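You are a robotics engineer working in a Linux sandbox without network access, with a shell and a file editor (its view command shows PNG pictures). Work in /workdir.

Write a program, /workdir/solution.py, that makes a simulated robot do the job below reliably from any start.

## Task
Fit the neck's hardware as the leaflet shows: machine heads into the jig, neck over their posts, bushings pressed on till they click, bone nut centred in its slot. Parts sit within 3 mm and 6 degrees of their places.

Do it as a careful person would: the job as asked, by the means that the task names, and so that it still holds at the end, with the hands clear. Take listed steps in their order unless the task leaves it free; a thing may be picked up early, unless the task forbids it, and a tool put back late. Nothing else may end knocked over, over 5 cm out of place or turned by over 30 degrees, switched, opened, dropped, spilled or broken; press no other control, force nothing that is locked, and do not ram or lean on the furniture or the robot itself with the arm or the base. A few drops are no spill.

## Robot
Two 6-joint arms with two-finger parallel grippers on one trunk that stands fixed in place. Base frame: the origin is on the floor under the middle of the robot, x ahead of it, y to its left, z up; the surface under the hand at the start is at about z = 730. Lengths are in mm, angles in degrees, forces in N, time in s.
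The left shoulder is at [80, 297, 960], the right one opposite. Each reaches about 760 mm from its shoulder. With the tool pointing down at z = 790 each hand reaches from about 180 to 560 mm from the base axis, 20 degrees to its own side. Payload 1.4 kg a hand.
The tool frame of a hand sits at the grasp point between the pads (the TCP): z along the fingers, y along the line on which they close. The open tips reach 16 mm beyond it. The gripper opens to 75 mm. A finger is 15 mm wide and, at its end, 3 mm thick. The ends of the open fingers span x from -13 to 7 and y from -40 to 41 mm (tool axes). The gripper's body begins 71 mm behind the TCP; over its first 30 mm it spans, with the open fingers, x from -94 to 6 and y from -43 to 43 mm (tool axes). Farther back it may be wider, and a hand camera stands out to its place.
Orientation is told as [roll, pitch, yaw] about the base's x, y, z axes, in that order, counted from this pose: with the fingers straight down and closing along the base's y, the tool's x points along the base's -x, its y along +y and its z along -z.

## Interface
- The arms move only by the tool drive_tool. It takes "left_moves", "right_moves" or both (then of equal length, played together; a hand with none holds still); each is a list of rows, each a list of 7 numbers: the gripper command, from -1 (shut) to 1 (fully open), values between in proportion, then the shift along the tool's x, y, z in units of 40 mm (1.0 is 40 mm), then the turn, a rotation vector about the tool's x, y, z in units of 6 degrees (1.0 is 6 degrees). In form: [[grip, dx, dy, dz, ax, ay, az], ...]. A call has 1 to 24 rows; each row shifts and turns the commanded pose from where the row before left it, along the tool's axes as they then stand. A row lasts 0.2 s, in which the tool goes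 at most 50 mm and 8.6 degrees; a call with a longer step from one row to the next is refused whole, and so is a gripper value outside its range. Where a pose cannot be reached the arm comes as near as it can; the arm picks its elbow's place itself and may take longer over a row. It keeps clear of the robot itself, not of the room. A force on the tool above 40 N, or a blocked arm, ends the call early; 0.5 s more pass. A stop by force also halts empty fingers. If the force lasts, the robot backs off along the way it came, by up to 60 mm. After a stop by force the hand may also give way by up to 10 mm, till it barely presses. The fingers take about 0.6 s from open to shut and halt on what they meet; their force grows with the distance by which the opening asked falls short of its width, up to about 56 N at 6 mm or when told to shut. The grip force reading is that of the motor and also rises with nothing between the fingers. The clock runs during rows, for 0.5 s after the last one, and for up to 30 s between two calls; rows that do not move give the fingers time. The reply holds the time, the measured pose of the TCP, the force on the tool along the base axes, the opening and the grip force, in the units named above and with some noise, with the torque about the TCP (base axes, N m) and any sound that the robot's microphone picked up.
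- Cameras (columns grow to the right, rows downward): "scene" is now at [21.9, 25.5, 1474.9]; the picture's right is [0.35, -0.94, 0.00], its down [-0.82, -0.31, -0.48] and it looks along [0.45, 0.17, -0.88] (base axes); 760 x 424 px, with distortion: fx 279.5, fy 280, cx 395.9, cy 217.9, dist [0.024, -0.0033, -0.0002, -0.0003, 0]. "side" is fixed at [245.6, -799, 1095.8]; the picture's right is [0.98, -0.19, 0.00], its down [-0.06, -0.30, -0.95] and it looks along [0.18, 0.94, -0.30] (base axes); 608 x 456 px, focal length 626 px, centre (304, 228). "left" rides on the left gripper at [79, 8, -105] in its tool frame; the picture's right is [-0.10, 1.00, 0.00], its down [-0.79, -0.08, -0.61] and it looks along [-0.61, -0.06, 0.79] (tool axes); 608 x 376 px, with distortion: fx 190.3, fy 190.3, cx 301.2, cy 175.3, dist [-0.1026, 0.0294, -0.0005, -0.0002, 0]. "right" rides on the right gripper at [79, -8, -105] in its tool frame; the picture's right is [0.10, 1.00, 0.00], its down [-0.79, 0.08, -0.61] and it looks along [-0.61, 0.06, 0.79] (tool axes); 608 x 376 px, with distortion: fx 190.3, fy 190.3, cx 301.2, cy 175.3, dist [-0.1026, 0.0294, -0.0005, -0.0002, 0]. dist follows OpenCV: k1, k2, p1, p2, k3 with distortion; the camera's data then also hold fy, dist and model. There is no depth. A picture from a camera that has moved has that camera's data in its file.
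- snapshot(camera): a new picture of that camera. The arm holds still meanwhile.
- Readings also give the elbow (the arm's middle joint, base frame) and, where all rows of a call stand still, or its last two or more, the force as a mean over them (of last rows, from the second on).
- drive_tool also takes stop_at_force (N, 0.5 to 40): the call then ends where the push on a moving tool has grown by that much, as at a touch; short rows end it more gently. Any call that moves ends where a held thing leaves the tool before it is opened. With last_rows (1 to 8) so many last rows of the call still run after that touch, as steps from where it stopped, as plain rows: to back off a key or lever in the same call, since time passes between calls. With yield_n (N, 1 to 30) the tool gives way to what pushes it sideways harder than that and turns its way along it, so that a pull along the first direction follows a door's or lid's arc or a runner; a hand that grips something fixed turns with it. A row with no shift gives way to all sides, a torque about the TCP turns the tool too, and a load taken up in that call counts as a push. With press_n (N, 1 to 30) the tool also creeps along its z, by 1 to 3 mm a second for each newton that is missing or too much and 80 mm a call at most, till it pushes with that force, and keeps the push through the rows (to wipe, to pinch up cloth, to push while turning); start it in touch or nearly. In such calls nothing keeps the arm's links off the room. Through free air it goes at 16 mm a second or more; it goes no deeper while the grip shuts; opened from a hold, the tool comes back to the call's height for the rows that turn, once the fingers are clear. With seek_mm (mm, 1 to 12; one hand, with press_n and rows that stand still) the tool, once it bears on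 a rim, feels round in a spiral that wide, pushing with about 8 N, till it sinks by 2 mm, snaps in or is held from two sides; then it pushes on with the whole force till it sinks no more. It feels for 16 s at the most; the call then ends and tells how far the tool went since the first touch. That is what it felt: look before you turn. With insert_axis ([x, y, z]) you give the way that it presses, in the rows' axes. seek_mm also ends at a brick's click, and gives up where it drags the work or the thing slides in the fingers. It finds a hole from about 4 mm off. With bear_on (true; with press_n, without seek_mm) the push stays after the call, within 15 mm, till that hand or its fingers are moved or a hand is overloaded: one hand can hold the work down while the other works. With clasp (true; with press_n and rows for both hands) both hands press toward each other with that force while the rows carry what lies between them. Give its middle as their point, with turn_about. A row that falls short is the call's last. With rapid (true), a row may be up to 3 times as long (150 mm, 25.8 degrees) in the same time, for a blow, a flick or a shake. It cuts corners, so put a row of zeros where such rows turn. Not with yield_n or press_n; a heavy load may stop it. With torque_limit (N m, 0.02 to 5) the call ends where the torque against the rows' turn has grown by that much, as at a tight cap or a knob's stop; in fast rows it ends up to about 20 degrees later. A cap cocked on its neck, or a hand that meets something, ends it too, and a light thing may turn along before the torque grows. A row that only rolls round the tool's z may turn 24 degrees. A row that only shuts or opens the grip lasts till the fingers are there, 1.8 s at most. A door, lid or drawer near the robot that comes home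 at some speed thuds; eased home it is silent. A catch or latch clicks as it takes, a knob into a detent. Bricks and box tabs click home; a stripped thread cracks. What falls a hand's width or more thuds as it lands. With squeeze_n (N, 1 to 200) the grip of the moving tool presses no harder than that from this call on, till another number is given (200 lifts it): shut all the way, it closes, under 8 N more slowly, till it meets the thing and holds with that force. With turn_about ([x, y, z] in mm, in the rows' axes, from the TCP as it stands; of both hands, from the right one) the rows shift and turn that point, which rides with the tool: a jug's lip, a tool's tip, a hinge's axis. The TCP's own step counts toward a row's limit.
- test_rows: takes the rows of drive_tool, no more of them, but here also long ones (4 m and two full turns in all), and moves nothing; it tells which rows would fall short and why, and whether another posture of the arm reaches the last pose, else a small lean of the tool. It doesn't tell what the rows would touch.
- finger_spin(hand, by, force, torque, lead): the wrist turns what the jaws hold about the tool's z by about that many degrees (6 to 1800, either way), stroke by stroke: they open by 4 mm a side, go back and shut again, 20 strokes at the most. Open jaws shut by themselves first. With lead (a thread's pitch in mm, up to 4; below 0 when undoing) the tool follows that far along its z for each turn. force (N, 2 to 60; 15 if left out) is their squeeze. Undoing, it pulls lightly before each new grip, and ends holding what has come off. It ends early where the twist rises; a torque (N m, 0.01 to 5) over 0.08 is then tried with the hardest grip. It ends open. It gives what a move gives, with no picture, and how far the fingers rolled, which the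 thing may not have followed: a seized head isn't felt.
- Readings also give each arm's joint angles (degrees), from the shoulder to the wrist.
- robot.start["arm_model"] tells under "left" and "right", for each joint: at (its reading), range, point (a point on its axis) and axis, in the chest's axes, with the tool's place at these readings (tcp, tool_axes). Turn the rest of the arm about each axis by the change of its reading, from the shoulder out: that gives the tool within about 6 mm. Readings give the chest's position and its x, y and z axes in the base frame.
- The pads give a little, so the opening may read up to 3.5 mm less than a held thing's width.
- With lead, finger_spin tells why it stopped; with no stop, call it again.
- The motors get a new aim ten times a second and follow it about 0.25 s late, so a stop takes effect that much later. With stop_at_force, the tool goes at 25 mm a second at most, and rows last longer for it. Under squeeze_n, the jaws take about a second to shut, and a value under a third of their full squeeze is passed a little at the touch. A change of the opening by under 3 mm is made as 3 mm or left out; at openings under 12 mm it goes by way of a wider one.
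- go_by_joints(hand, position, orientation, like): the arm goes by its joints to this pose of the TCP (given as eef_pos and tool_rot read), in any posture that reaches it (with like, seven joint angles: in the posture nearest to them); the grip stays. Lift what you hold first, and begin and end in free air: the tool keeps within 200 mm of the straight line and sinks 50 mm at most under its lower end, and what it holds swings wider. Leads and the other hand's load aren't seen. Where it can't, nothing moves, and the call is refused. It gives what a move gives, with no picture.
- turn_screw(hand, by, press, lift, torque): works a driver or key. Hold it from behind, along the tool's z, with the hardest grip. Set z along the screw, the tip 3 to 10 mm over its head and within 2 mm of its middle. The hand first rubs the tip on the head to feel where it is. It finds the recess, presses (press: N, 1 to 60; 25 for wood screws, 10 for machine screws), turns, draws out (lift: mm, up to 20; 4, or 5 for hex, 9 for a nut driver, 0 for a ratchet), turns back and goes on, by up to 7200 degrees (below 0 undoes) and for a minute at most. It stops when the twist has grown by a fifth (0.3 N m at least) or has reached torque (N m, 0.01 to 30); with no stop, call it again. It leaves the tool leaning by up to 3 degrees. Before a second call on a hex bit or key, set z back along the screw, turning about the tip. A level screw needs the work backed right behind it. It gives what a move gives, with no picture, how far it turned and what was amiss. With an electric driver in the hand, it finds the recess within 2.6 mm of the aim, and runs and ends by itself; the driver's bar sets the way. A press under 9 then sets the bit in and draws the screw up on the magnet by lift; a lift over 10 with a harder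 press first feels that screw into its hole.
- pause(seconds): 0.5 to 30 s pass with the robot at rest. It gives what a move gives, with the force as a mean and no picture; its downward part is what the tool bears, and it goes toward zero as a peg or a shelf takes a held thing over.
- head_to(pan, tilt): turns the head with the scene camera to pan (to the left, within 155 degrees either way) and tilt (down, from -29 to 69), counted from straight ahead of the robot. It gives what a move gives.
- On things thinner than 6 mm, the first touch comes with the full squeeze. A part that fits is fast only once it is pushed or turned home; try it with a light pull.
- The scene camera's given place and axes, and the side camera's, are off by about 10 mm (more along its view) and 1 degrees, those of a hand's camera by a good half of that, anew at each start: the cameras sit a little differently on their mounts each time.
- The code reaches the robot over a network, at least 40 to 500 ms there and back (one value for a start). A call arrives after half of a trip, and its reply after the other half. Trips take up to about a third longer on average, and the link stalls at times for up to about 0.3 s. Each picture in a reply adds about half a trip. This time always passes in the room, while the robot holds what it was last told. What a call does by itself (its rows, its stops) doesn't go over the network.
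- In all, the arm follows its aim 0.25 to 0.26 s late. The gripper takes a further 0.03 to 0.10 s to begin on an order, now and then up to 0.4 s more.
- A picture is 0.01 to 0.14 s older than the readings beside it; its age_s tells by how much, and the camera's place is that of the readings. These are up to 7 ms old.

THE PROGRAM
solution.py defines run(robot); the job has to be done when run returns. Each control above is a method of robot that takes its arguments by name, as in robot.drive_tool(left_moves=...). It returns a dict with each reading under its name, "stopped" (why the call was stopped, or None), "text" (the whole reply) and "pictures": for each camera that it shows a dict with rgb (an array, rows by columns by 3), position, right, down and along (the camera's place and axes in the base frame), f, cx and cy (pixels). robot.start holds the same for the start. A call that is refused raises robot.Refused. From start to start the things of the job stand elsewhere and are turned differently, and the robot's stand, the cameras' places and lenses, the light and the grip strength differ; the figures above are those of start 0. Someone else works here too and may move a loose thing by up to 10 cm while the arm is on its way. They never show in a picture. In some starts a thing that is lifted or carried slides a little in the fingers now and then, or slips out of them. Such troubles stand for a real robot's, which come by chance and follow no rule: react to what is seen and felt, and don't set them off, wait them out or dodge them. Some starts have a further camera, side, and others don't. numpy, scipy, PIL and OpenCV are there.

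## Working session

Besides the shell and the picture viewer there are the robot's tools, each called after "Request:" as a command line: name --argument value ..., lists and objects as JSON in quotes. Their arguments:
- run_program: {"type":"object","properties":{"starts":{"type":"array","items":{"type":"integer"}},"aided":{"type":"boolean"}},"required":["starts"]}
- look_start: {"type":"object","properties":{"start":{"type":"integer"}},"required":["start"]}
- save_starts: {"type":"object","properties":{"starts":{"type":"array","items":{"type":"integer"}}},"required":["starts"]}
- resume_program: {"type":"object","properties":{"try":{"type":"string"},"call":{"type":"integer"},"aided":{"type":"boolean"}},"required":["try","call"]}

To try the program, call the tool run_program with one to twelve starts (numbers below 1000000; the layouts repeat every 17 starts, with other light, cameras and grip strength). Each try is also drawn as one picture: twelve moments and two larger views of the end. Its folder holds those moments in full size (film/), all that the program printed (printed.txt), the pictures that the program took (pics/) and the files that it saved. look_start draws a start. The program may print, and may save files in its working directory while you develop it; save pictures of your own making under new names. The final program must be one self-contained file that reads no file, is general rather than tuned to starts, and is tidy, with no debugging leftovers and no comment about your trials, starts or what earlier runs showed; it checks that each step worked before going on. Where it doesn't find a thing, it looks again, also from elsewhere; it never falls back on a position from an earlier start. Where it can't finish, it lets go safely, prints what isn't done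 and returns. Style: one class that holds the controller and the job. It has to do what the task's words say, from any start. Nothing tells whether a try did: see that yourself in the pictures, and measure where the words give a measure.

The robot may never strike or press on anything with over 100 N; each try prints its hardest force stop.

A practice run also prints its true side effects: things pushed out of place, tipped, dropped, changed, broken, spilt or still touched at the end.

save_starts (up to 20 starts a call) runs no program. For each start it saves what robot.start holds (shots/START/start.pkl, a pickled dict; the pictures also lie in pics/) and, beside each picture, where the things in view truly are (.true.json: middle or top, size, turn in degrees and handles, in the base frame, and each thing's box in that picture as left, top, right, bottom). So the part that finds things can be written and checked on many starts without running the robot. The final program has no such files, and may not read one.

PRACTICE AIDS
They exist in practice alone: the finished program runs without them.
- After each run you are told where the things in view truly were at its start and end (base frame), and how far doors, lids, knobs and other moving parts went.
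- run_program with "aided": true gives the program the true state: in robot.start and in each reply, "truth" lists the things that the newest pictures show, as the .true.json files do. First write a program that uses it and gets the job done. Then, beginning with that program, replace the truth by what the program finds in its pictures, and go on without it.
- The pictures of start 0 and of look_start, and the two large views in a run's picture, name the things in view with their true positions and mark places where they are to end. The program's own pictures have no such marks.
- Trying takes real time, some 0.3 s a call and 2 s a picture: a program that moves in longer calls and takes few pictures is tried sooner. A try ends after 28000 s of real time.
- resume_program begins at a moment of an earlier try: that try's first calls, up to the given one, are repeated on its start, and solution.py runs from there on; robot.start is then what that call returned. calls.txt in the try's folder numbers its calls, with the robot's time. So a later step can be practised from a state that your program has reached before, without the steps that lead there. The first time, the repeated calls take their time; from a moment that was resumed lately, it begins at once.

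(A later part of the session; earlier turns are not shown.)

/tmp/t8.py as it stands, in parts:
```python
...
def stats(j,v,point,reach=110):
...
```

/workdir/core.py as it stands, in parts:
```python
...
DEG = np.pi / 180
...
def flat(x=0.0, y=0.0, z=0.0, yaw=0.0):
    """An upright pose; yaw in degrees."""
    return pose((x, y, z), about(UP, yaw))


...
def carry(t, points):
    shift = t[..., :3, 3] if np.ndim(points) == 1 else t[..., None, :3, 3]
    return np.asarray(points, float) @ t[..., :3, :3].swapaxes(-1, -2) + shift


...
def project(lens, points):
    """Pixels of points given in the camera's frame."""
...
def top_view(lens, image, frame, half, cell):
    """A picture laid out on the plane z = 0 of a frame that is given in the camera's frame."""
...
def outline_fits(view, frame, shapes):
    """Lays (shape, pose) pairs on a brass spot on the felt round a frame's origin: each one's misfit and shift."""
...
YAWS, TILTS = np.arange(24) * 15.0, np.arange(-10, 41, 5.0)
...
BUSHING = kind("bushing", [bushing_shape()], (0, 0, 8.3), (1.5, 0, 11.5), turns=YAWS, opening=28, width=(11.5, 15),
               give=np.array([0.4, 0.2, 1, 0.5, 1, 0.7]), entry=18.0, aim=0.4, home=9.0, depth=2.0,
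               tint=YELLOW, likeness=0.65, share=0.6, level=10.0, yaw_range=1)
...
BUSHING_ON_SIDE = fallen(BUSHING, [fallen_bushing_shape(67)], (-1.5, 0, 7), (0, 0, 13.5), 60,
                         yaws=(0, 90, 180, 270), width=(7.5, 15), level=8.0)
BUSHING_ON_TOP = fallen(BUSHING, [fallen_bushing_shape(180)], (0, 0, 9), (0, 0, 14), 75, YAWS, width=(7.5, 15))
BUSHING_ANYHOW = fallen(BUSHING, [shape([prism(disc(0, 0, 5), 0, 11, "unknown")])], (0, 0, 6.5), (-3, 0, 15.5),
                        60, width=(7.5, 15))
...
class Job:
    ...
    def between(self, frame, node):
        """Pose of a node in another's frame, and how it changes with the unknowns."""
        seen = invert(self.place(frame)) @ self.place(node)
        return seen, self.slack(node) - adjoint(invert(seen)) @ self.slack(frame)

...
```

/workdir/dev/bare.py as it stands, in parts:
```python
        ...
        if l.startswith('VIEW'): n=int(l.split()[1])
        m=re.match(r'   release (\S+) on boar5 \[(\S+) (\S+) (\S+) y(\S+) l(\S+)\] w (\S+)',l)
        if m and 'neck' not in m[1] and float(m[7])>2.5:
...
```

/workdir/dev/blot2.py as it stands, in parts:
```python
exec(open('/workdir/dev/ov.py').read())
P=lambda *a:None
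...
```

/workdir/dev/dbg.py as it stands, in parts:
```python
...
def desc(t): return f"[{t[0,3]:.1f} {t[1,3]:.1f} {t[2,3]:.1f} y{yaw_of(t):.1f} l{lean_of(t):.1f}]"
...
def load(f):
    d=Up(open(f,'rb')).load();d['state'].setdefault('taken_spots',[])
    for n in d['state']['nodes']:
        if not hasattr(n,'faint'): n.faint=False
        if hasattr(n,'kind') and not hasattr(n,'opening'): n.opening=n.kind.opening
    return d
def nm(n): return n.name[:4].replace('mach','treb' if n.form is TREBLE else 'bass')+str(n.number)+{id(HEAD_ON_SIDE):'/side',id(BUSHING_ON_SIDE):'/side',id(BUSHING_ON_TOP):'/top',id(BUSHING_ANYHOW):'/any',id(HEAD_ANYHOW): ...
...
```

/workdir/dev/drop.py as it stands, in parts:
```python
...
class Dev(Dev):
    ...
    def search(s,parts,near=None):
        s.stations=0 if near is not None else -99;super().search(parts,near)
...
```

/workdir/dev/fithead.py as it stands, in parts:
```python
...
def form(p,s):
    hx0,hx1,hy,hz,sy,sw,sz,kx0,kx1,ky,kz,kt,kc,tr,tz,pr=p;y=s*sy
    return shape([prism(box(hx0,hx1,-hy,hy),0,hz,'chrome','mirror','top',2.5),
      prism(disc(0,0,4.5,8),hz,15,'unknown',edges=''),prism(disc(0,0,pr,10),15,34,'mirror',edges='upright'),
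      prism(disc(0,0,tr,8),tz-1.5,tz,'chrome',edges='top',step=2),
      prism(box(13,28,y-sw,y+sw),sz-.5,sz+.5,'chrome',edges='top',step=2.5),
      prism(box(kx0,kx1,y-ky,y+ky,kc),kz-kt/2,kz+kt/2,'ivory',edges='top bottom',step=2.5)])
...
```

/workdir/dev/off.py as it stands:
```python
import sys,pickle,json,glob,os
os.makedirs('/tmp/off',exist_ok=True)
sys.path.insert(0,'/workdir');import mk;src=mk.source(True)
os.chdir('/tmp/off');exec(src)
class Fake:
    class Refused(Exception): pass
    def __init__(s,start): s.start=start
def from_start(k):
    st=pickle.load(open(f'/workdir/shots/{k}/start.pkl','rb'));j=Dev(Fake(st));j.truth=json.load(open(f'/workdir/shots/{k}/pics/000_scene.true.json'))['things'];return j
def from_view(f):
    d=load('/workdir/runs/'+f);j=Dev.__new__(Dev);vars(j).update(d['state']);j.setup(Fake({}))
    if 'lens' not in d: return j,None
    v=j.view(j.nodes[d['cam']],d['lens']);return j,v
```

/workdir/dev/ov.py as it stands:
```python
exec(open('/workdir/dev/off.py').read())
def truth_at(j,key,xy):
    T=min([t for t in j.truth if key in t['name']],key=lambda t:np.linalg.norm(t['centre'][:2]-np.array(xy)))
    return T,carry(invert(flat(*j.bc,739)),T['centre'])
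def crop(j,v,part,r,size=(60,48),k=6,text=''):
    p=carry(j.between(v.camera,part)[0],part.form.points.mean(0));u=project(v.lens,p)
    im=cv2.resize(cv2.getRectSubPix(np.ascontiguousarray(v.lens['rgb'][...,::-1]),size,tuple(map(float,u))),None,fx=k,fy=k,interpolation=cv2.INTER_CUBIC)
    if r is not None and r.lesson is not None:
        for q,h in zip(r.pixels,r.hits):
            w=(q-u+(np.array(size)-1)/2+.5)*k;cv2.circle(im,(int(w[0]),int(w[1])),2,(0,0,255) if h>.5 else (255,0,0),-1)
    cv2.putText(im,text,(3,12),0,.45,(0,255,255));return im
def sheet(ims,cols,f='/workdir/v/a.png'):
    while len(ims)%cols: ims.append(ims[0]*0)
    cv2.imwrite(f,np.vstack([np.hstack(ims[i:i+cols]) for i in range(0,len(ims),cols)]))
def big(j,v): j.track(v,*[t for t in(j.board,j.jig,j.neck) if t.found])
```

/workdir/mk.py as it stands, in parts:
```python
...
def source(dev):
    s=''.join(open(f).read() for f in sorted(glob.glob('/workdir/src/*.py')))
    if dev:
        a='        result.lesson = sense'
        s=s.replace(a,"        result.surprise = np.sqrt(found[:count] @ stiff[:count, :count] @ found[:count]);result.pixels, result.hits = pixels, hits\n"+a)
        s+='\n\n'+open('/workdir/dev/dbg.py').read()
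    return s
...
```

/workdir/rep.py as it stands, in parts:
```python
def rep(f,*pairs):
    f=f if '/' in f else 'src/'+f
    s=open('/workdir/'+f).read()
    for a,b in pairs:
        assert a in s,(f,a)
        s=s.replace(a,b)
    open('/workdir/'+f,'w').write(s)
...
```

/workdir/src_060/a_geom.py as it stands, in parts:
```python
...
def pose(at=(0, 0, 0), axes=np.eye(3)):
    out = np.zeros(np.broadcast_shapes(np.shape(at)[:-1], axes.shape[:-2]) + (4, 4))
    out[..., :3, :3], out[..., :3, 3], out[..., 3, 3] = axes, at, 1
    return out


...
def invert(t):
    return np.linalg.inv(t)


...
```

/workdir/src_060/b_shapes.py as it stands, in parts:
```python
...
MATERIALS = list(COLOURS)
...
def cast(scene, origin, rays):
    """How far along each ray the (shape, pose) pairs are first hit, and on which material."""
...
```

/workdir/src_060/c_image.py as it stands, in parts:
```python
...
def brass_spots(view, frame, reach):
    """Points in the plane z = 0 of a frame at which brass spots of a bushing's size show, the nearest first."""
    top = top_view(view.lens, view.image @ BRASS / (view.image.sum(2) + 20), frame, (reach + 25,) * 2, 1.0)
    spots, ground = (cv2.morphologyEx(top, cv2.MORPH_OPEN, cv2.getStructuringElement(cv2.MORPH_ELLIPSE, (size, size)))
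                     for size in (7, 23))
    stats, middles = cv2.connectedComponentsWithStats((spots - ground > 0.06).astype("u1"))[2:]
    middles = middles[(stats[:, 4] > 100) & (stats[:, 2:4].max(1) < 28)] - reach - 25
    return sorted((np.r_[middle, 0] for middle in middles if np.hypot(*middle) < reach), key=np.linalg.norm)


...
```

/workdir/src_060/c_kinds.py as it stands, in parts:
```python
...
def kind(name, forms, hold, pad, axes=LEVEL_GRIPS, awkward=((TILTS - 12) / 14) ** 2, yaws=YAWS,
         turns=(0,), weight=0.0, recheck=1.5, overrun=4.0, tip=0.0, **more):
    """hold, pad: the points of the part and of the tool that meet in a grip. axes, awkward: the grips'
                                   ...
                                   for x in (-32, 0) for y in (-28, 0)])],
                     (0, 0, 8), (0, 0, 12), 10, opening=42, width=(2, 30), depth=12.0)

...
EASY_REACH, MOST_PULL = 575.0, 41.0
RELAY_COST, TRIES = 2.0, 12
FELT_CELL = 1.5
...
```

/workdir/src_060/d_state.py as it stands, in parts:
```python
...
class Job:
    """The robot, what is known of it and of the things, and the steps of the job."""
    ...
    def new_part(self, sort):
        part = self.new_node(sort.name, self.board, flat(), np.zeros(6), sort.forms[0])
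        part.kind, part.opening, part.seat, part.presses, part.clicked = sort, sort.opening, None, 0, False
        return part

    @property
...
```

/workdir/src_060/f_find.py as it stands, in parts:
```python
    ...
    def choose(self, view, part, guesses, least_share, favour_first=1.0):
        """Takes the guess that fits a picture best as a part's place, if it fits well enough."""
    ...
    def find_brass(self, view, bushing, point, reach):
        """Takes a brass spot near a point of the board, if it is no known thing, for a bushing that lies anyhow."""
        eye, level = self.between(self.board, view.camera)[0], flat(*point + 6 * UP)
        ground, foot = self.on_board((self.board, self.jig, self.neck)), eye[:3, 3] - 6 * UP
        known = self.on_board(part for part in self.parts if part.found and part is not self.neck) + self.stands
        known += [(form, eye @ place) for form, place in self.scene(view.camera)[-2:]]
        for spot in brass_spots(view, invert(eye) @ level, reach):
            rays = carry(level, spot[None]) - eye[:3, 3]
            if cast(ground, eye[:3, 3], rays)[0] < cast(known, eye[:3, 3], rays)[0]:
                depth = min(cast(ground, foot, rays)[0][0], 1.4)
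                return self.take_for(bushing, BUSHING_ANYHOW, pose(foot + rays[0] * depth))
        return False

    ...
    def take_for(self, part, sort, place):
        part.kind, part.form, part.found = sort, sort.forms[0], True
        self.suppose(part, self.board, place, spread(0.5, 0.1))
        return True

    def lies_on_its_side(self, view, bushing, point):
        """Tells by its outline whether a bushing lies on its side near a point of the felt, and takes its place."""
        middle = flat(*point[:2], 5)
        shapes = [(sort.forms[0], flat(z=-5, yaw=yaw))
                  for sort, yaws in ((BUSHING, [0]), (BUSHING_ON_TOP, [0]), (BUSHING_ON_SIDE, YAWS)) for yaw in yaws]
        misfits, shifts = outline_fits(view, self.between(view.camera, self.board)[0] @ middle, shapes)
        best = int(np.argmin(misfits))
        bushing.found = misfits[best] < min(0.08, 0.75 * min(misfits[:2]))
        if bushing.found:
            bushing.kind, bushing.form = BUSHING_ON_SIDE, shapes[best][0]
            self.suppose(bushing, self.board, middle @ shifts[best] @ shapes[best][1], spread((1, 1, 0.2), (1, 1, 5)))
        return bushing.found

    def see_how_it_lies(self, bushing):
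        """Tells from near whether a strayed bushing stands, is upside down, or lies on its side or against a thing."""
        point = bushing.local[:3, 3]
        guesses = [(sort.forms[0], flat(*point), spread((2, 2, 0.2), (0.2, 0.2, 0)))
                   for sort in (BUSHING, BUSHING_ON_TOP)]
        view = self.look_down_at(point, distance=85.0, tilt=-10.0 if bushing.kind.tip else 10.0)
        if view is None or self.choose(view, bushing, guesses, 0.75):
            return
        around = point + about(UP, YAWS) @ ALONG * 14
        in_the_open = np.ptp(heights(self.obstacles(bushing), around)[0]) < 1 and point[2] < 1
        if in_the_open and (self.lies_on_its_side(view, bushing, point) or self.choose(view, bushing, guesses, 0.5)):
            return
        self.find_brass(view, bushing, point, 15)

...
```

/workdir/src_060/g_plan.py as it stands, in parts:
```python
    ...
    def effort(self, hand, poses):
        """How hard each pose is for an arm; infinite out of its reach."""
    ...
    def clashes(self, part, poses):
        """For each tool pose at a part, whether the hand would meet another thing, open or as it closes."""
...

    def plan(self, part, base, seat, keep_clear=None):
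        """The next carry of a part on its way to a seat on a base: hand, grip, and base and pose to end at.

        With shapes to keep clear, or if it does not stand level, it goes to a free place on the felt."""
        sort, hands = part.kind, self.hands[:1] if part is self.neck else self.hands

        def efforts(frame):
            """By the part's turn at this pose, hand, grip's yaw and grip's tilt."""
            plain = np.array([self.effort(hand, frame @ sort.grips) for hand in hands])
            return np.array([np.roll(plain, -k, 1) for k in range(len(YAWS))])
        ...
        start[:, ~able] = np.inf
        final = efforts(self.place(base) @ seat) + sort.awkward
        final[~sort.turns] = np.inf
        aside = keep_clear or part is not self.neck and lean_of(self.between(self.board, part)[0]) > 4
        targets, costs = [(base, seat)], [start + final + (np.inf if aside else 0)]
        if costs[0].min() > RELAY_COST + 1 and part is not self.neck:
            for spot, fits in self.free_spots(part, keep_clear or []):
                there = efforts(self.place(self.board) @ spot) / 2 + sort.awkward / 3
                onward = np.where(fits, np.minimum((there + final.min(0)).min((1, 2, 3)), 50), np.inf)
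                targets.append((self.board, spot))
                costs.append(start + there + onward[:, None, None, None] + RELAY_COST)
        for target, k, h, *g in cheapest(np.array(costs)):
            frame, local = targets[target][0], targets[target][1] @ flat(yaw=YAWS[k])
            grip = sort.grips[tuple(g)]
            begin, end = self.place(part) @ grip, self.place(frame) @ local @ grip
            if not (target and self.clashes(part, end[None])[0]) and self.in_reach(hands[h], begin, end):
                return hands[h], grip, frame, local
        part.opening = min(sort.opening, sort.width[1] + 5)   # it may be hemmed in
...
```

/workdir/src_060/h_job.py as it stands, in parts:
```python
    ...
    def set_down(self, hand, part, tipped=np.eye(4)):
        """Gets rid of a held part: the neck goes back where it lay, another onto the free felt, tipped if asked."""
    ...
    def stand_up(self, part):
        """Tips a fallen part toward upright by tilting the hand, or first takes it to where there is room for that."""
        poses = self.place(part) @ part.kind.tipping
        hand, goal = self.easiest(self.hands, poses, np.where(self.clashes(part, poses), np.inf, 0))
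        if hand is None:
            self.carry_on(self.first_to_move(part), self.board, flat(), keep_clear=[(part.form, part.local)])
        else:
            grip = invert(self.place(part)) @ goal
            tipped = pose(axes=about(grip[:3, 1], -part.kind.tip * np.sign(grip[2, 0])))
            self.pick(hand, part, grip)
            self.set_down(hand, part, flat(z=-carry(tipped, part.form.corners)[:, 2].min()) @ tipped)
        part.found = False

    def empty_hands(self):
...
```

```bash
cd /workdir && cat > /tmp/u4.py <<'E'
exec(open('/workdir/dev/ov.py').read())
import re
P=lambda *a:None
cases=[]
for f in sorted(glob.glob('/workdir/runs/0[4-6]*/log.txt')):
    n=None
    for l in open(f):
        if l.startswith('VIEW'): n=int(l.split()[1])
        if l.startswith('   outline'):
            m=re.search(r'\[(\S+) (\S+) (\S+) y',l);cases.append((f[14:-8],n,np.array([float(m[1]),float(m[2]),0]),l.strip()))
print(len(cases));ims=[];out=[]
for run,n,pt,l in cases:
    try: j,v=from_view('%s/im/%03d.pkl'%(run,n))
    except Exception as e: print(run,n,'x');continue
    big(j,v)
    middle=flat(*pt[:2],5);frame=j.between(v.camera,j.board)[0]@middle
    shapes=[(sort.forms[0],flat(z=-5,yaw=yaw)) for sort,yaws in((BUSHING,[0]),(BUSHING_ON_TOP,[0]),(BUSHING_ON_SIDE,YAWS)) for yaw in yaws]
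    mis,sh=outline_fits(v,frame,shapes);b=int(np.argmin(mis[2:]))
    print(len(out),run,n,np.round(mis[:2],3),'side',round(mis[2+b],3),YAWS[b],l[8:32].split('[')[0],l.split('true')[-1][-22:] if 'true' in l else '')
    rgb=top_view(v.lens,v.image,frame,(16,16),0.2);im=np.clip(rgb[...,::-1],0,255).astype('u1').copy();cv2.putText(im,str(len(out)),(3,12),0,.45,(0,255,255));ims.append(im)
    out.append((run,n,v.lens,frame))
pickle.dump(out,open('/tmp/outl.pkl','wb'))
sheet(ims,8)
E
python /tmp/u4.py
```

```text
87
0 043_start101 68 [0.11 0.08] side 0.019 180.0 bush15/side True  4.0, 745.0] y105.0 l67
1 043_start101 69 [0.1  0.08] side 0.016 180.0 bush15/side True  4.0, 745.0] y105.0 l67
2 044_start5 102 [0.03 0.02] side 0.02 315.0 bush16 False  
3 044_start5 103 [0.03 0.02] side 0.014 90.0 bush16 False  
4 044_start5 104 [0.03 0.03] side 0.018 315.0 bush16/side True  .0, 745.0] y-165.0 l67
5 044_start5 107 [0.03 0.02] side 0.013 330.0 bush16/side True  .0, 745.0] y-165.0 l67
6 044_start5 113 [0.04 0.03] side 0.024 105.0 bush16 False  
7 044_start5 114 [0.06 0.04] side 0.014 240.0 bush16/side True  3.0, 746.0] y148.0 l90
8 044_start5 115 [0.04 0.03] side 0.023 240.0 bush16/side True  3.0, 746.0] y148.0 l90
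9 045_start100 104 [0.26 0.49] side 0.278 315.0 bush20/top False  
10 048_start125 104 [0.28 0.31] side 0.17 150.0 bush19 False  
11 048_start125 104 [0.28 0.25] side 0.161 105.0 bush19 False  
12 048_start125 104 [0.25 0.28] side 0.142 165.0 bush19 False  
13 048_start125 104 [0.28 0.25] side 0.162 150.0 bush19 False  
14 048_start125 105 [0.24 0.22] side 0.145 90.0 bush19 False  
15 048_start125 105 [0.25 0.29] side 0.146 150.0 bush19 False  
16 048_start125 106 [0.31 0.3 ] side 0.175 105.0 bush19 False  
17 048_start125 106 [0.35 0.32] side 0.192 90.0 bush19 False  
18 048_start125 107 [0.33 0.31] side 0.179 240.0 bush19 False  
19 048_start125 107 [0.32 0.3 ] side 0.171 180.0 bush19 False  
20 048_start125 108 [0.3  0.39] side 0.214 120.0 bush19 False  
21 048_start125 108 [0.3  0.38] side 0.188 240.0 bush19 False  
22 048_start125 108 [0.25 0.26] side 0.148 105.0 bush19 False  
23 048_start125 109 [0.3  0.39] side 0.187 150.0 bush19 False  
24 048_start125 109 [0.29 0.37] side 0.165 30.0 bush19 False  
25 048_start125 110 [0.28 0.4 ] side 0.185 90.0 bush19 False  
26 048_start125 111 [0.33 0.51] side 0.263 180.0 bush19 False  
27 048_start125 114 [0.25 0.38] side 0.253 285.0 bush19 False  
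28 048_start125 127 [0.34 0.5 ] side 0.27 210.0 bush19 False  
29 048_start125 130 [0.33 0.31] side 0.177 240.0 bush19 False  
30 048_start125 130 [0.29 0.28] side 0.161 165.0 bush19 False  
31 048_start125 130 [0.33 0.31] side 0.179 195.0 bush19 False  
32 048_start125 131 [0.33 0.3 ] side 0.176 90.0 bush19 False  
33 048_start125 132 [0.29 0.39] side 0.195 240.0 bush19 False  
34 048_start125 132 [0.24 0.23] side 0.142 105.0 bush19 False  
35 048_start125 132 [0.27 0.25] side 0.148 165.0 bush19 False  
36 048_start125 132 [0.33 0.42] side 0.242 120.0 bush19 False  
37 048_start125 133 [0.24 0.31] side 0.162 165.0 bush19 False  
38 048_start125 133 [0.26 0.32] side 0.171 150.0 bush19 False  
39 048_start125 134 [0.29 0.37] side 0.168 30.0 bush19 False  
40 048_start125 134 [0.31 0.4 ] side 0.197 150.0 bush19 False  
41 048_start125 134 [0.31 0.35] side 0.2 135.0 bush19 False  
42 048_start125 135 [0.26 0.39] side 0.173 90.0 bush19 False  
43 048_start125 138 [0.27 0.25] side 0.164 165.0 bush19 False  
44 048_start125 138 [0.27 0.29] side 0.163 180.0 bush19 False  
45 048_start125 138 [0.29 0.32] side 0.174 150.0 bush19 False  
46 048_start125 138 [0.28 0.26] side 0.162 120.0 bush19 False  
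47 048_start125 139 [0.25 0.22] side 0.136 150.0 bush19 False  
48 048_start125 139 [0.27 0.33] side 0.17 150.0 bush19 False  
49 048_start125 140 [0.31 0.41] side 0.203 150.0 bush19 False  
50 048_start125 140 [0.3  0.29] side 0.169 135.0 bush19 False  
51 048_start125 140 [0.3  0.38] side 0.172 30.0 bush19 False  
52 048_start125 143 [0.24 0.21] side 0.122 195.0 bush19 False  
53 048_start125 143 [0.29 0.38] side 0.188 240.0 bush19 False  
54 048_start125 143 [0.33 0.42] side 0.241 120.0 bush19 False  
55 048_start125 144 [0.32 0.3 ] side 0.169 240.0 bush19 False  
56 048_start125 144 [0.3  0.29] side 0.167 180.0 bush19 False  
57 048_start125 144 [0.29 0.28] side 0.163 150.0 bush19 False  
58 048_start125 146 [0.34 0.52] side 0.269 180.0 bush19 False  
59 048_start125 156 [0.29 0.27] side 0.159 165.0 bush19 False  
60 048_start125 156 [0.33 0.32] side 0.184 180.0 bush19 False  
61 048_start125 156 [0.33 0.31] side 0.184 180.0 bush19 False  
62 048_start125 157 [0.3  0.27] side 0.151 90.0 bush19 False  
63 048_start125 158 [0.25 0.23] side 0.148 135.0 bush19 False  
64 048_start125 158 [0.27 0.34] side 0.171 150.0 bush19 False  
65 048_start125 159 [0.28 0.38] side 0.19 240.0 bush19 False  
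66 048_start125 159 [0.31 0.4 ] side 0.218 120.0 bush19 False  
67 048_start125 159 [0.25 0.24] side 0.135 195.0 bush19 False  
68 048_start125 159 [0.25 0.23] side 0.144 195.0 bush19 False  
69 048_start125 160 [0.37 0.54] side 0.303 180.0 bush19 False  
70 048_start125 161 [0.24 0.34] side 0.18 165.0 bush19 False  
71 048_start125 163 [0.28 0.35] side 0.159 30.0 bush19 False  
72 048_start125 163 [0.31 0.4 ] side 0.197 150.0 bush19 False  
73 048_start125 163 [0.31 0.33] side 0.182 135.0 bush19 False  
74 048_start125 164 [0.32 0.44] side 0.229 75.0 bush19 False  
75 051_start125 112 [0.04 0.03] side 0.013 270.0 bush19/side True  17.0, 745.0] y44.0 l67
76 053_start139 133 [0.1  0.08] side 0.028 135.0 bush17/side True  56.0, 745.0] y57.0 l67
77 061_start167 112 [0.03 0.03] side 0.023 330.0 bush20/side True  .0, 745.0] y-140.0 l67
78 061_start167 135 [0.02 0.02] side 0.019 15.0 bush17/top False  
79 061_start168 115 [0.02 0.01] side 0.025 300.0 bush18/top False  
80 061_start168 118 [0.02 0.01] side 0.019 45.0 bush18/top False  
81 061_start168 126 [0.02 0.02] side 0.017 330.0 bush18/side True  1.0, 746.0] y-61.0 l90
82 061_start168 130 [0.02 0.02] side 0.017 75.0 bush18/top False  
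83 061_start168 144 [0.03 0.02] side 0.025 300.0 bush18/top False  
84 061_start168 147 [0.02 0.02] side 0.018 45.0 bush18/top False  
85 061_start168 155 [0.02 0.02] side 0.015 345.0 bush18/side True  2.0, 746.0] y-59.0 l90
86 061_start168 159 [0.03 0.03] side 0.029 75.0 bush18/top False  
```

View /workdir/v/a.png

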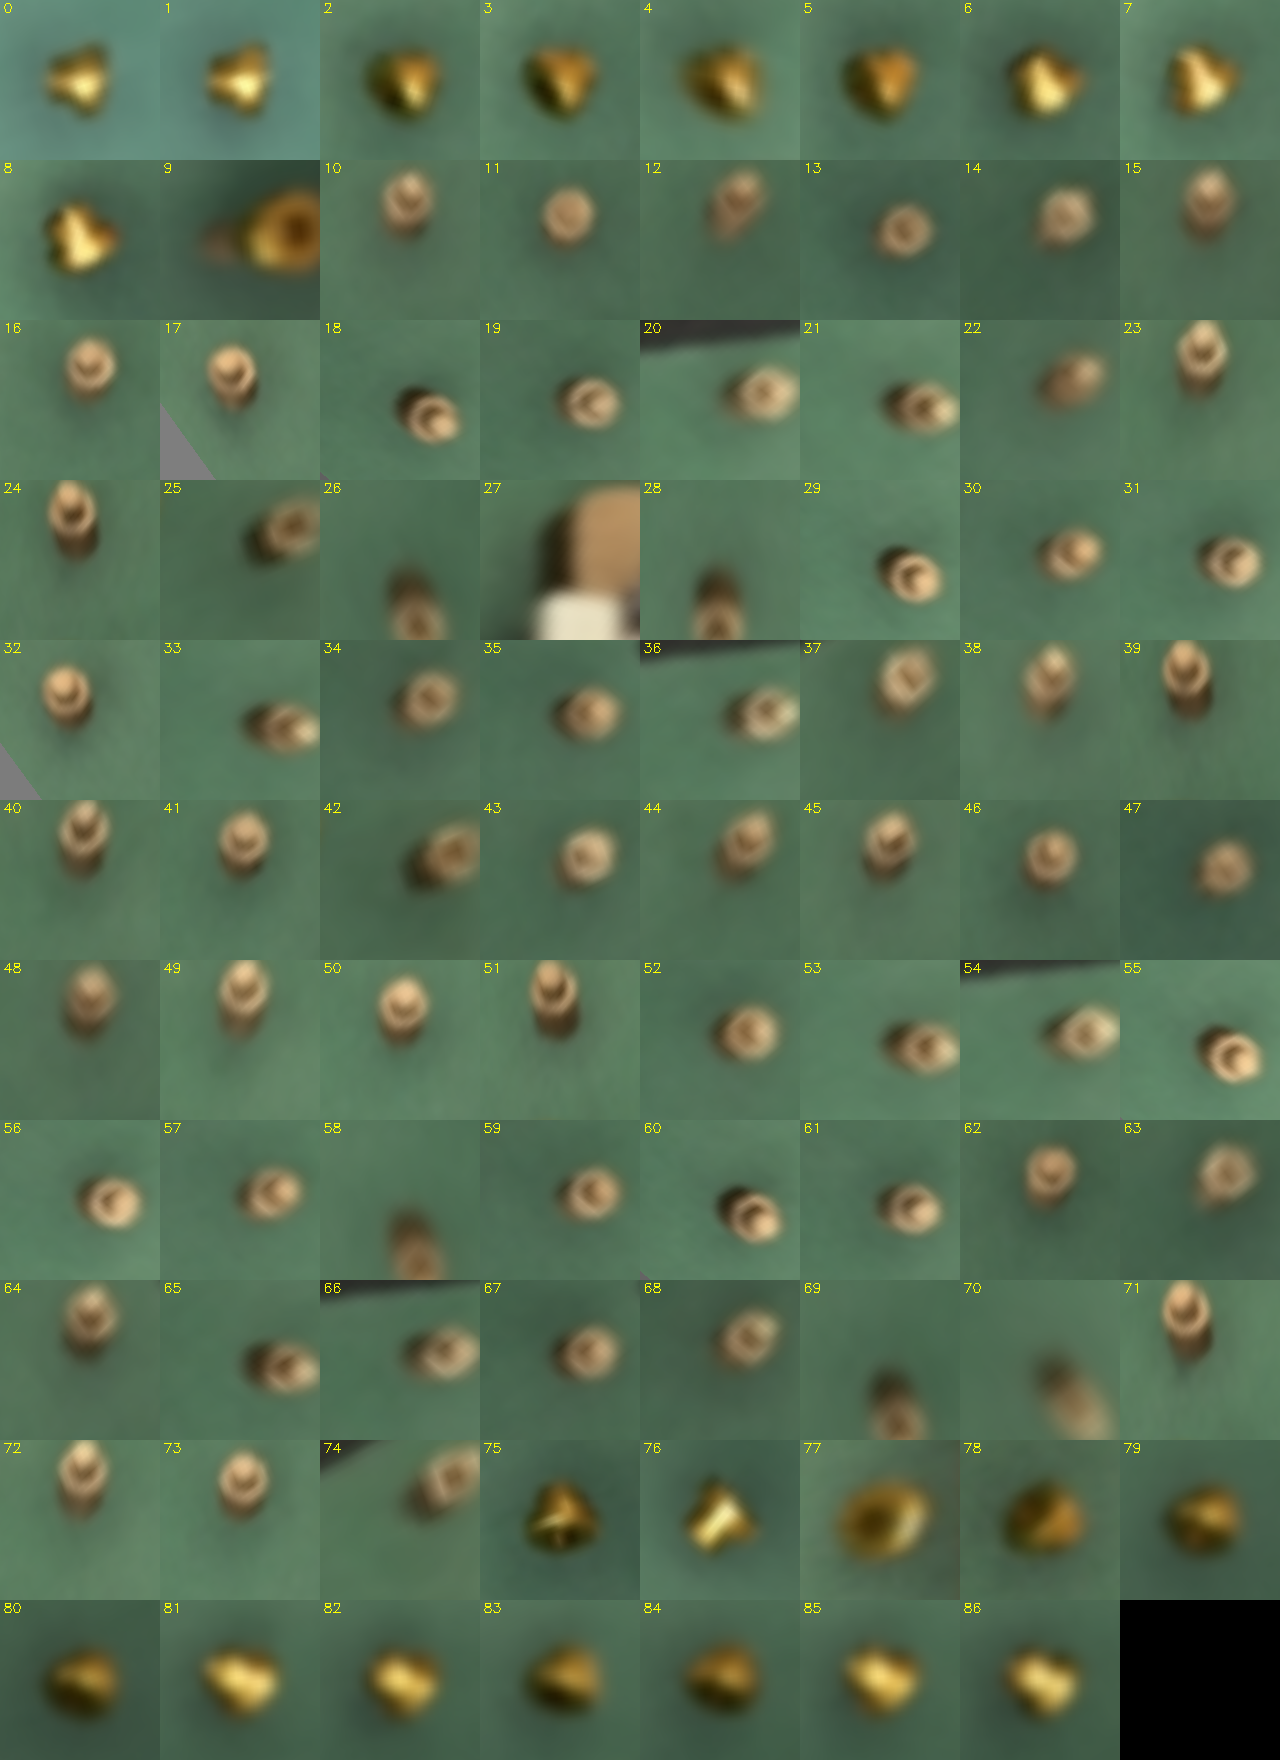

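```bash
cd /workdir && for s in 163 169 166; do echo == $s; grep -E "DROPPED|LANDED|TROUBLE|STANDUP|SETDOWN|GAVE|blots" runs/061_start$s/log.txt | cut -c1-170 | tail -8; done; cat > /tmp/u5.py <<'E'
exec(open('/workdir/dev/ov.py').read())
import re
ims=[]
for s in (163,169):
    L=[l for l in open('/workdir/runs/061_start%d/log.txt'%s) if l.startswith('LANDED')][-1];n=int(re.search(r'view (\d+)',L)[1])
    for k in (0,1,2):
        j,v=from_view('061_start%d/im/%03d.pkl'%(s,n+k));big(j,v)
        u=project(v.lens,carry(j.between(v.camera,j.jig)[0],np.array([0,0,15.])))
        ims.append(cv2.resize(cv2.getRectSubPix(np.ascontiguousarray(v.lens['rgb'][...,::-1]),(140,130),tuple(map(float,u))),None,fx=3,fy=3,interpolation=cv2.INTER_CUBIC))
sheet(ims,3)
E
python /tmp/u5.py
```

```text
== 163
DROPPED bass9 row 10 [103.5 -244.5 64.6 y-0.2 l0.1]
TROUBLE dropped call 184 view 48
LANDED bass9 view 49 err [-13.6 -38.3  50. ] true bass [577.0, -58.0, 772.0] y-90.0 l0
GAVE UP ^^^
== 169
DROPPED bass10 row 13 [117.1 -205.8 63.5 y0.2 l0.3]
TROUBLE dropped call 140 view 38
LANDED bass10 view 39 err [-48.9  -7.1  68.1] true bass [676.0, -151.0, 753.0] y-109.0 l19
DROPPED bass12 row 10 [106.0 -247.1 61.9 y-2.3 l0.0]
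TROUBLE dropped call 241 view 63
LANDED bass12 view 64 err [-11.1 -41.6  47.5] true bass [627.0, -158.0, 772.0] y-90.0 l0
TROUBLE a machine head is not where it was call 255 view 67
GAVE UP ^^^
== 166
DROPPED treb11 row 4 [36.6 -193.7 63.9 y-179.2 l0.3]
TROUBLE dropped call 34 view 9
LANDED treb11 view 10 err [ 39.4 -23.6  65.2] true treb [475.0, -72.0, 757.0] y-89.0 l0
TROUBLE a machine head is not where it was call 69 view 19
DROPPED bass12 row 13 [114.2 -206.9 46.6 y0.3 l0.9]
TROUBLE dropped call 132 view 35
LANDED bass12 view 36 err [71.6 -0.9 31.9] true treb [553.0, -108.0, 772.0] y-90.0 l0
GAVE UP ^^^
```

View /workdir/v/a.png

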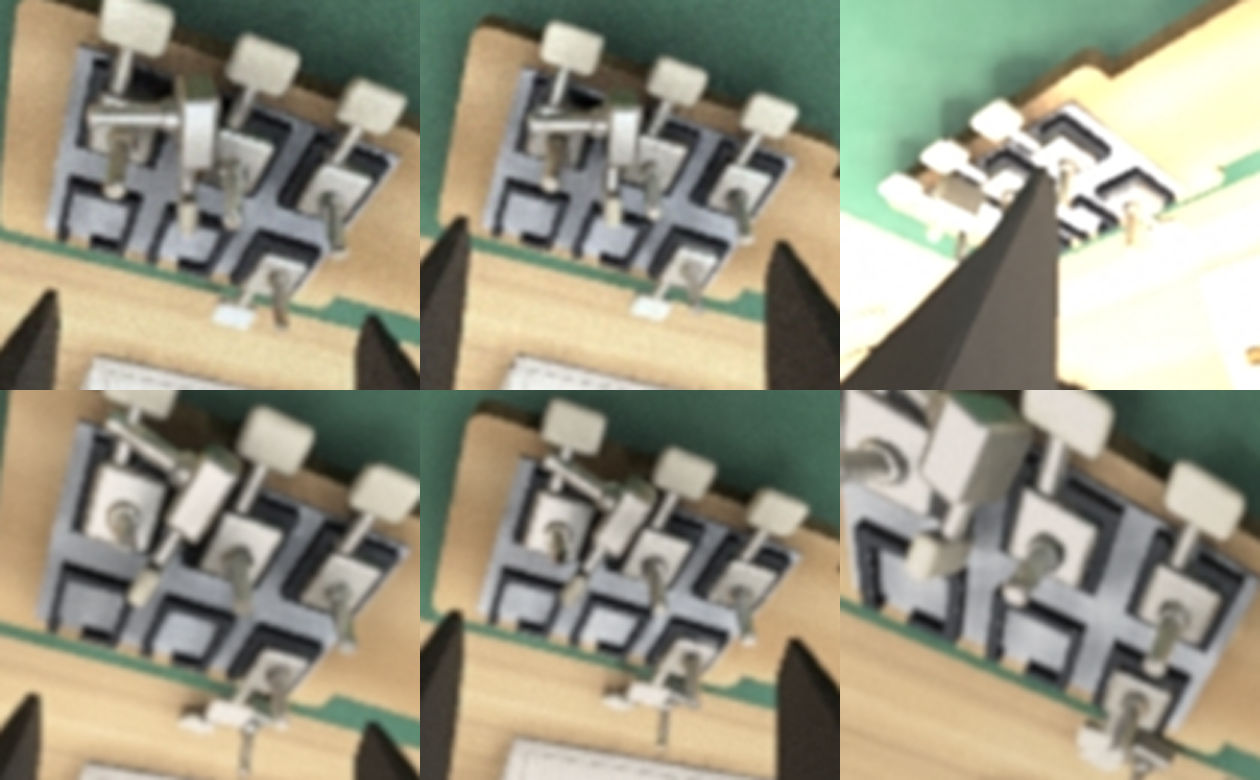

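```bash
cd /workdir && cat > /tmp/e1.py <<'E'
from rep import *
rep('src/c_image.py',
 ('''    """Points in the plane z = 0 of a frame at which brass spots of a bushing's size show, the nearest first."""''',
  '''    """Small brass spots that show in the plane z = 0 of a frame: (point, area), the nearest first."""'''),
 ('''    middles = middles[(stats[:, 4] > 100) & (stats[:, 2:4].max(1) < 28)] - reach - 25
    return sorted((np.r_[middle, 0] for middle in middles if np.hypot(*middle) < reach), key=np.linalg.norm)
''','''    found = [(np.r_[middle, 0], area) for middle, (_, _, width, height, area) in zip(middles - reach - 25, stats)
             if max(width, height) < 28 and np.hypot(*middle) < reach]
    return sorted(found, key=lambda spot: np.linalg.norm(spot[0]))
'''))
rep('src/f_find.py',
 ('''        for spot in brass_spots(view, invert(eye) @ level, reach):
            rays = carry(level, spot[None]) - eye[:3, 3]
            if cast(ground, eye[:3, 3], rays)[0] < cast(known, eye[:3, 3], rays)[0]:
                depth = min(cast(ground, foot, rays)[0][0], 1.4)
                return self.take_for(bushing, BUSHING_ANYHOW, pose(foot + rays[0] * depth))
''','''        for spot, area in brass_spots(view, invert(eye) @ level, reach):
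            rays = carry(level, spot[None]) - eye[:3, 3]
            (depth,), (material,) = cast(ground, eye[:3, 3], rays)
            if area > (30 if MATERIALS[material] == "felt" else 100) and depth < cast(known, eye[:3, 3], rays)[0]:
                place = flat(*foot + rays[0] * min(cast(ground, foot, rays)[0][0], 1.4), bushing.heading or 0.0)
                return self.take_for(bushing, BUSHING_ANYHOW, place)
'''),
 ('''        middle = flat(*point[:2], 5)
        shapes = [(sort.forms[0], flat(z=-5, yaw=yaw))
                  for sort, yaws in ((BUSHING, [0]), (BUSHING_ON_TOP, [0]), (BUSHING_ON_SIDE, YAWS)) for yaw in yaws]
''','''        middle, turns = flat(*point[:2], 5), YAWS if bushing.heading is None else bushing.heading + YAWS[:13] - 90
        shapes = [(sort.forms[0], flat(z=-5, yaw=yaw))
                  for sort, yaws in ((BUSHING, [0]), (BUSHING_ON_TOP, [0]), (BUSHING_ON_SIDE, turns)) for yaw in yaws]
'''),
 ('self.choose(view, bushing, guesses, 0.5)):','self.choose(view, bushing, guesses, 0.6)):'))
E
grep -n "def cast" -A22 src/b_shapes.py; grep -n "^def flat" -A6 src/a_geom.py; grep -n "^def yaw_of" -A4 src/a_geom.py; grep -n "^def about" -A5 src/a_geom.py; cat rep.py; grep -h -E "choose bush.* True" -B3 runs/0[4-6]*/log.txt | grep -E "match bush[0-9]+/top" | awk '{print $3}' | sort | uniq -c | head -40
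```

```text
188:def cast(scene, origin, rays):
189-    """How far along each ray the (shape, pose) pairs are first hit, and on which material."""
190-    depth, material = np.full(len(rays), np.inf), np.zeros(len(rays), int)
191-    for form, place in scene:
192-        start, way = carry(invert(place), origin), rays @ place[:3, :3]
193-        way[np.abs(way) < 1e-9] = 1e-9
194-        ends = (np.array([form.corners.min(0), form.corners.max(0)])[:, None] - start) / way
195-        near = np.flatnonzero(ends.min(0).max(1) < np.minimum(ends.max(0).min(1), depth))
196-        if not len(near):
197-            continue
198-        slope = (way[near] @ form.planes[:, :3].T).astype("f4")
199-        slope[np.abs(slope) < 1e-7] = 1e-7
200-        reach = (form.planes[:, 3] - form.planes[:, :3] @ start).astype("f4") / slope
201-        inward = np.where(slope < 0, reach, -np.inf)
202-        enter = np.maximum.reduceat(inward, form.first, 1)
203-        leave = np.minimum.reduceat(np.where(slope > 0, reach, np.inf), form.first, 1)
204-        first = np.where((enter < leave) & (enter > 0), enter, np.inf).min(1)
205-        hit = first < depth[near]
206-        depth[near[hit]] = first[hit]
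207-        material[near[hit]] = form.materials[np.abs(inward[hit] - first[hit, None]).argmin(1)]
208-    return depth, material
209-
210-
39:def flat(x=0.0, y=0.0, z=0.0, yaw=0.0):
40-    """An upright pose; yaw in degrees."""
41-    return pose((x, y, z), about(UP, yaw))
42-
43-
44-def invert(t):
45-    return np.linalg.inv(t)
76:def yaw_of(t):
77-    return np.arctan2(t[..., 1, 0], t[..., 0, 0]) / DEG
78-
79-
80-def lean_of(t):
29:def about(axis, degrees):
30-    return turn(np.multiply.outer(np.multiply(degrees, DEG), axis))
31-
32-
33-def pose(at=(0, 0, 0), axes=np.eye(3)):
34-    out = np.zeros(np.broadcast_shapes(np.shape(at)[:-1], axes.shape[:-2]) + (4, 4))
def rep(f,*pairs):
    f=f if '/' in f else 'src/'+f
    s=open('/workdir/'+f).read()
    for a,b in pairs:
        assert a in s,(f,a)
        s=s.replace(a,b)
    open('/workdir/'+f,'w').write(s)
def cut(f,a,b,new):
    f=f if '/' in f else 'src/'+f
    s=open('/workdir/'+f).read();i=s.index(a);k=s.index(b,i) if b else len(s)
    open('/workdir/'+f,'w').write(s[:i]+new+s[k:])
      1 [0.34]
      1 [0.39]
      1 [0.46]
      1 [0.47]
      1 [0.48]
      1 [0.49]
      2 [0.51]
      2 [0.52]
      1 [0.53]
      4 [0.54]
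      1 [0.55]
      4 [0.57]
      1 [0.58]
      3 [0.65]
      1 [0.66]
      1 [0.67]
      1 [0.68]
      2 [0.76]
      2 [0.85]
      4 [0.89]
      2 [0.91]
```

```bash
cd /workdir && cat > /tmp/e1.py <<'E'
from rep import *
rep('src/c_image.py',
 ('''    """Points in the plane z = 0 of a frame at which brass spots of a bushing's size show, the nearest first."""''',
  '''    """Small brass spots that show in the plane z = 0 of a frame: (point, area), the nearest first."""'''),
 ('''    middles = middles[(stats[:, 4] > 100) & (stats[:, 2:4].max(1) < 28)] - reach - 25
    return sorted((np.r_[middle, 0] for middle in middles if np.hypot(*middle) < reach), key=np.linalg.norm)
''','''    found = [(np.r_[middle, 0], area) for middle, (_, _, width, height, area) in zip(middles - reach - 25, stats)
             if max(width, height) < 28 and np.hypot(*middle) < reach]
    return sorted(found, key=lambda spot: np.linalg.norm(spot[0]))
'''))
rep('src/f_find.py',
 ('''        for spot in brass_spots(view, invert(eye) @ level, reach):
            rays = carry(level, spot[None]) - eye[:3, 3]
            if cast(ground, eye[:3, 3], rays)[0] < cast(known, eye[:3, 3], rays)[0]:
                depth = min(cast(ground, foot, rays)[0][0], 1.4)
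                return self.take_for(bushing, BUSHING_ANYHOW, pose(foot + rays[0] * depth))
''','''        for spot, area in brass_spots(view, invert(eye) @ level, reach):
            rays = carry(level, spot[None]) - eye[:3, 3]
            (depth,), (material,) = cast(ground, eye[:3, 3], rays)
            if area > (30 if MATERIALS[material] == "felt" else 100) and depth < cast(known, eye[:3, 3], rays)[0]:
                under = foot + rays[0] * min(cast(ground, foot, rays)[0][0], 1.4)
                return self.take_for(bushing, BUSHING_ANYHOW, flat(*under, bushing.heading))
'''),
 ('self.choose(view, bushing, guesses, 0.5)):','self.choose(view, bushing, guesses, 0.6)):'))
rep('src/d_state.py',
 ('''        part.kind, part.opening, part.seat, part.presses, part.clicked = sort, sort.opening, None, 0, False
''','''        part.kind, part.opening, part.seat, part.presses, part.clicked = sort, sort.opening, None, 0, False
        part.heading = 0.0   # the way to tip it if it has fallen and its outline tells nothing
'''))
rep('src/c_kinds.py',('(0, 0, 8), (0, 0, 12), 10, opening=42','(0, 0, 8), (0, 0, 12), 35, opening=42'),('RELAY_COST, TRIES = 2.0, 12','RELAY_COST, TRIES = 2.0, 18'))
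rep('src/h_job.py',
 ('''            self.set_down(hand, part, flat(z=-carry(tipped, part.form.corners)[:, 2].min()) @ tipped)
''','''            self.set_down(hand, part, flat(z=-carry(tipped, part.form.corners)[:, 2].min()) @ tipped)
            part.heading = np.arctan2(*part.local[1::-1, 2]) / DEG + 90 * (part.kind is not BUSHING_ON_TOP)
'''))
rep('src/g_plan.py',
 ('''    def plan(self, part, base, seat, keep_clear=None):
''','''    def tipping_effort(self, part, spot):
        """How hard a fallen part is to tip at a spot on the board, by its turn there."""
        poses = (self.place(self.board) @ spot @ flat(yaw=YAWS))[:, None] @ part.kind.tipping[:4]
        costs = np.min([self.effort(hand, poses) for hand in self.hands], 0)
        able = np.isfinite(costs)
        costs[able] += np.where(self.clashes(part, poses[able]), np.inf, 0)
        return costs.min(1)

    def plan(self, part, base, seat, keep_clear=None):
'''),
 ('''                onward = np.where(fits, np.minimum((there + final.min(0)).min((1, 2, 3)), 50), np.inf)
''','''                onward = self.tipping_effort(part, spot) if sort.tip else (there + final.min(0)).min((1, 2, 3))
                onward = np.where(fits, np.minimum(onward, 50), np.inf)
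'''))
rep('dev/dbg.py',("        if not hasattr(n,'faint'): n.faint=False\n","        if not hasattr(n,'faint'): n.faint=False\n        if not hasattr(n,'heading'): n.heading=0.0\n"))
E
python /tmp/e1.py 2>&1 || PYTHONPATH=/workdir python /tmp/e1.py; cat > /tmp/u6.py <<'E'
exec(open('/workdir/dev/ov.py').read())
import time
P=print
Job.in_reach=lambda *a:True
for c in (234,266,288):
    j,_=from_view('061_start165/im/c%d.pkl'%c)
    part=[p for p in j.parts if p.kind.tip][0]
    h,g,f,l=j.plan(part,j.board,flat(),[(part.form,part.local)]);print(desc(part.local),'->',desc(l),j.tipping_effort(part,l)[0])
for n in range(87,92):
    j,v=from_view('061_start164/im/%03d.pkl'%n)
    big(j,v);h=j.between(j.board,v.camera.parent)[0];st=carry(h,(0,0,120))*[1,1,0]
    j.find_brass(v,[p for p in j.bushings if not p.found][0],st,110)
E
python /tmp/u6.py | grep -v match; (python dev/blot2.py 0 & python dev/blot2.py 1; wait)
```

```text
PLAN bass12/side [371.5 116.6 739.0 y150.0 l0.0] left from [393.1 104.2 760.8 y-30 t10] to boar5 [362.8 148.5 760.8 y-30 t10] cpu 5.4
[-9.8 -149.4 0.0 y149.9 l0.0] -> [-40.0 -105.0 0.0 y150.0 l0.0] inf
PLAN bass12/side [380.6 474.3 739.0 y-150.0 l0.0] left from [402.2 486.8 760.8 y30 t10] to boar5 [404.7 200.0 760.8 y-15 t10] cpu 5.4
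[0.4 207.9 0.0 y-150.1 l0.0] -> [0.0 -60.0 0.0 y165.0 l0.0] 0.31568822189304296
PLAN bass12/side [380.3 160.8 739.0 y150.1 l0.0] left from [401.9 148.3 760.8 y-30 t10] to boar5 [364.5 200.0 760.8 y-15 t10] cpu 5.3
[-0.2 -105.7 -0.0 y150.0 l0.0] -> [-40.0 -60.0 0.0 y165.0 l0.0] 0.16811523988927585
VIEW 88 right t=634.2 call=326 cpu=0 [391.1 -228.0 859.7 y15 t-5]
   brass bush18/any True [-56.0 -335.7 0.0 y0.0 l0.0] err [-2.  -1.7 -1. ] true bras [390.0, -234.0, 745.0] y50.0 l67
VIEW 89 right t=638.3 call=330 cpu=0 [414.0 -221.4 862.6 y15 t0]
   brass bush18/any True [-54.4 -337.8 0.0 y0.0 l0.0] err [-0.4 -3.8 -1. ] true bras [390.0, -234.0, 745.0] y50.0 l67
VIEW 90 right t=641.5 call=333 cpu=0 [342.0 -291.3 858.4 y-0 t-5]
   brass bush18/any True [-56.2 -335.7 0.0 y0.0 l0.0] err [-2.2 -1.7 -1. ] true bras [390.0, -234.0, 745.0] y50.0 l67
VIEW 91 right t=645.3 call=336 cpu=0 [342.1 -153.9 861.2 y30 t-5]
   brass bush18/any True [-53.4 -337.8 0.0 y0.0 l0.0] err [ 0.6 -3.8 -1. ] true bras [390.0, -234.0, 745.0] y50.0 l67
VIEW 92 right t=650.6 call=340 cpu=0 [491.5 -290.1 855.9 y0 t10]
   brass bush18 False [-55.1 -334.0 0.0 y0.0 l0.0] 
75 2
89 8
```

```bash
cd /workdir && python -c "
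import cv2,numpy as np
a,b=cv2.imread('v/b0.png'),cv2.imread('v/b1.png');cv2.imwrite('v/a.png',np.vstack([a,b]))"
```

```text
(no output)
```

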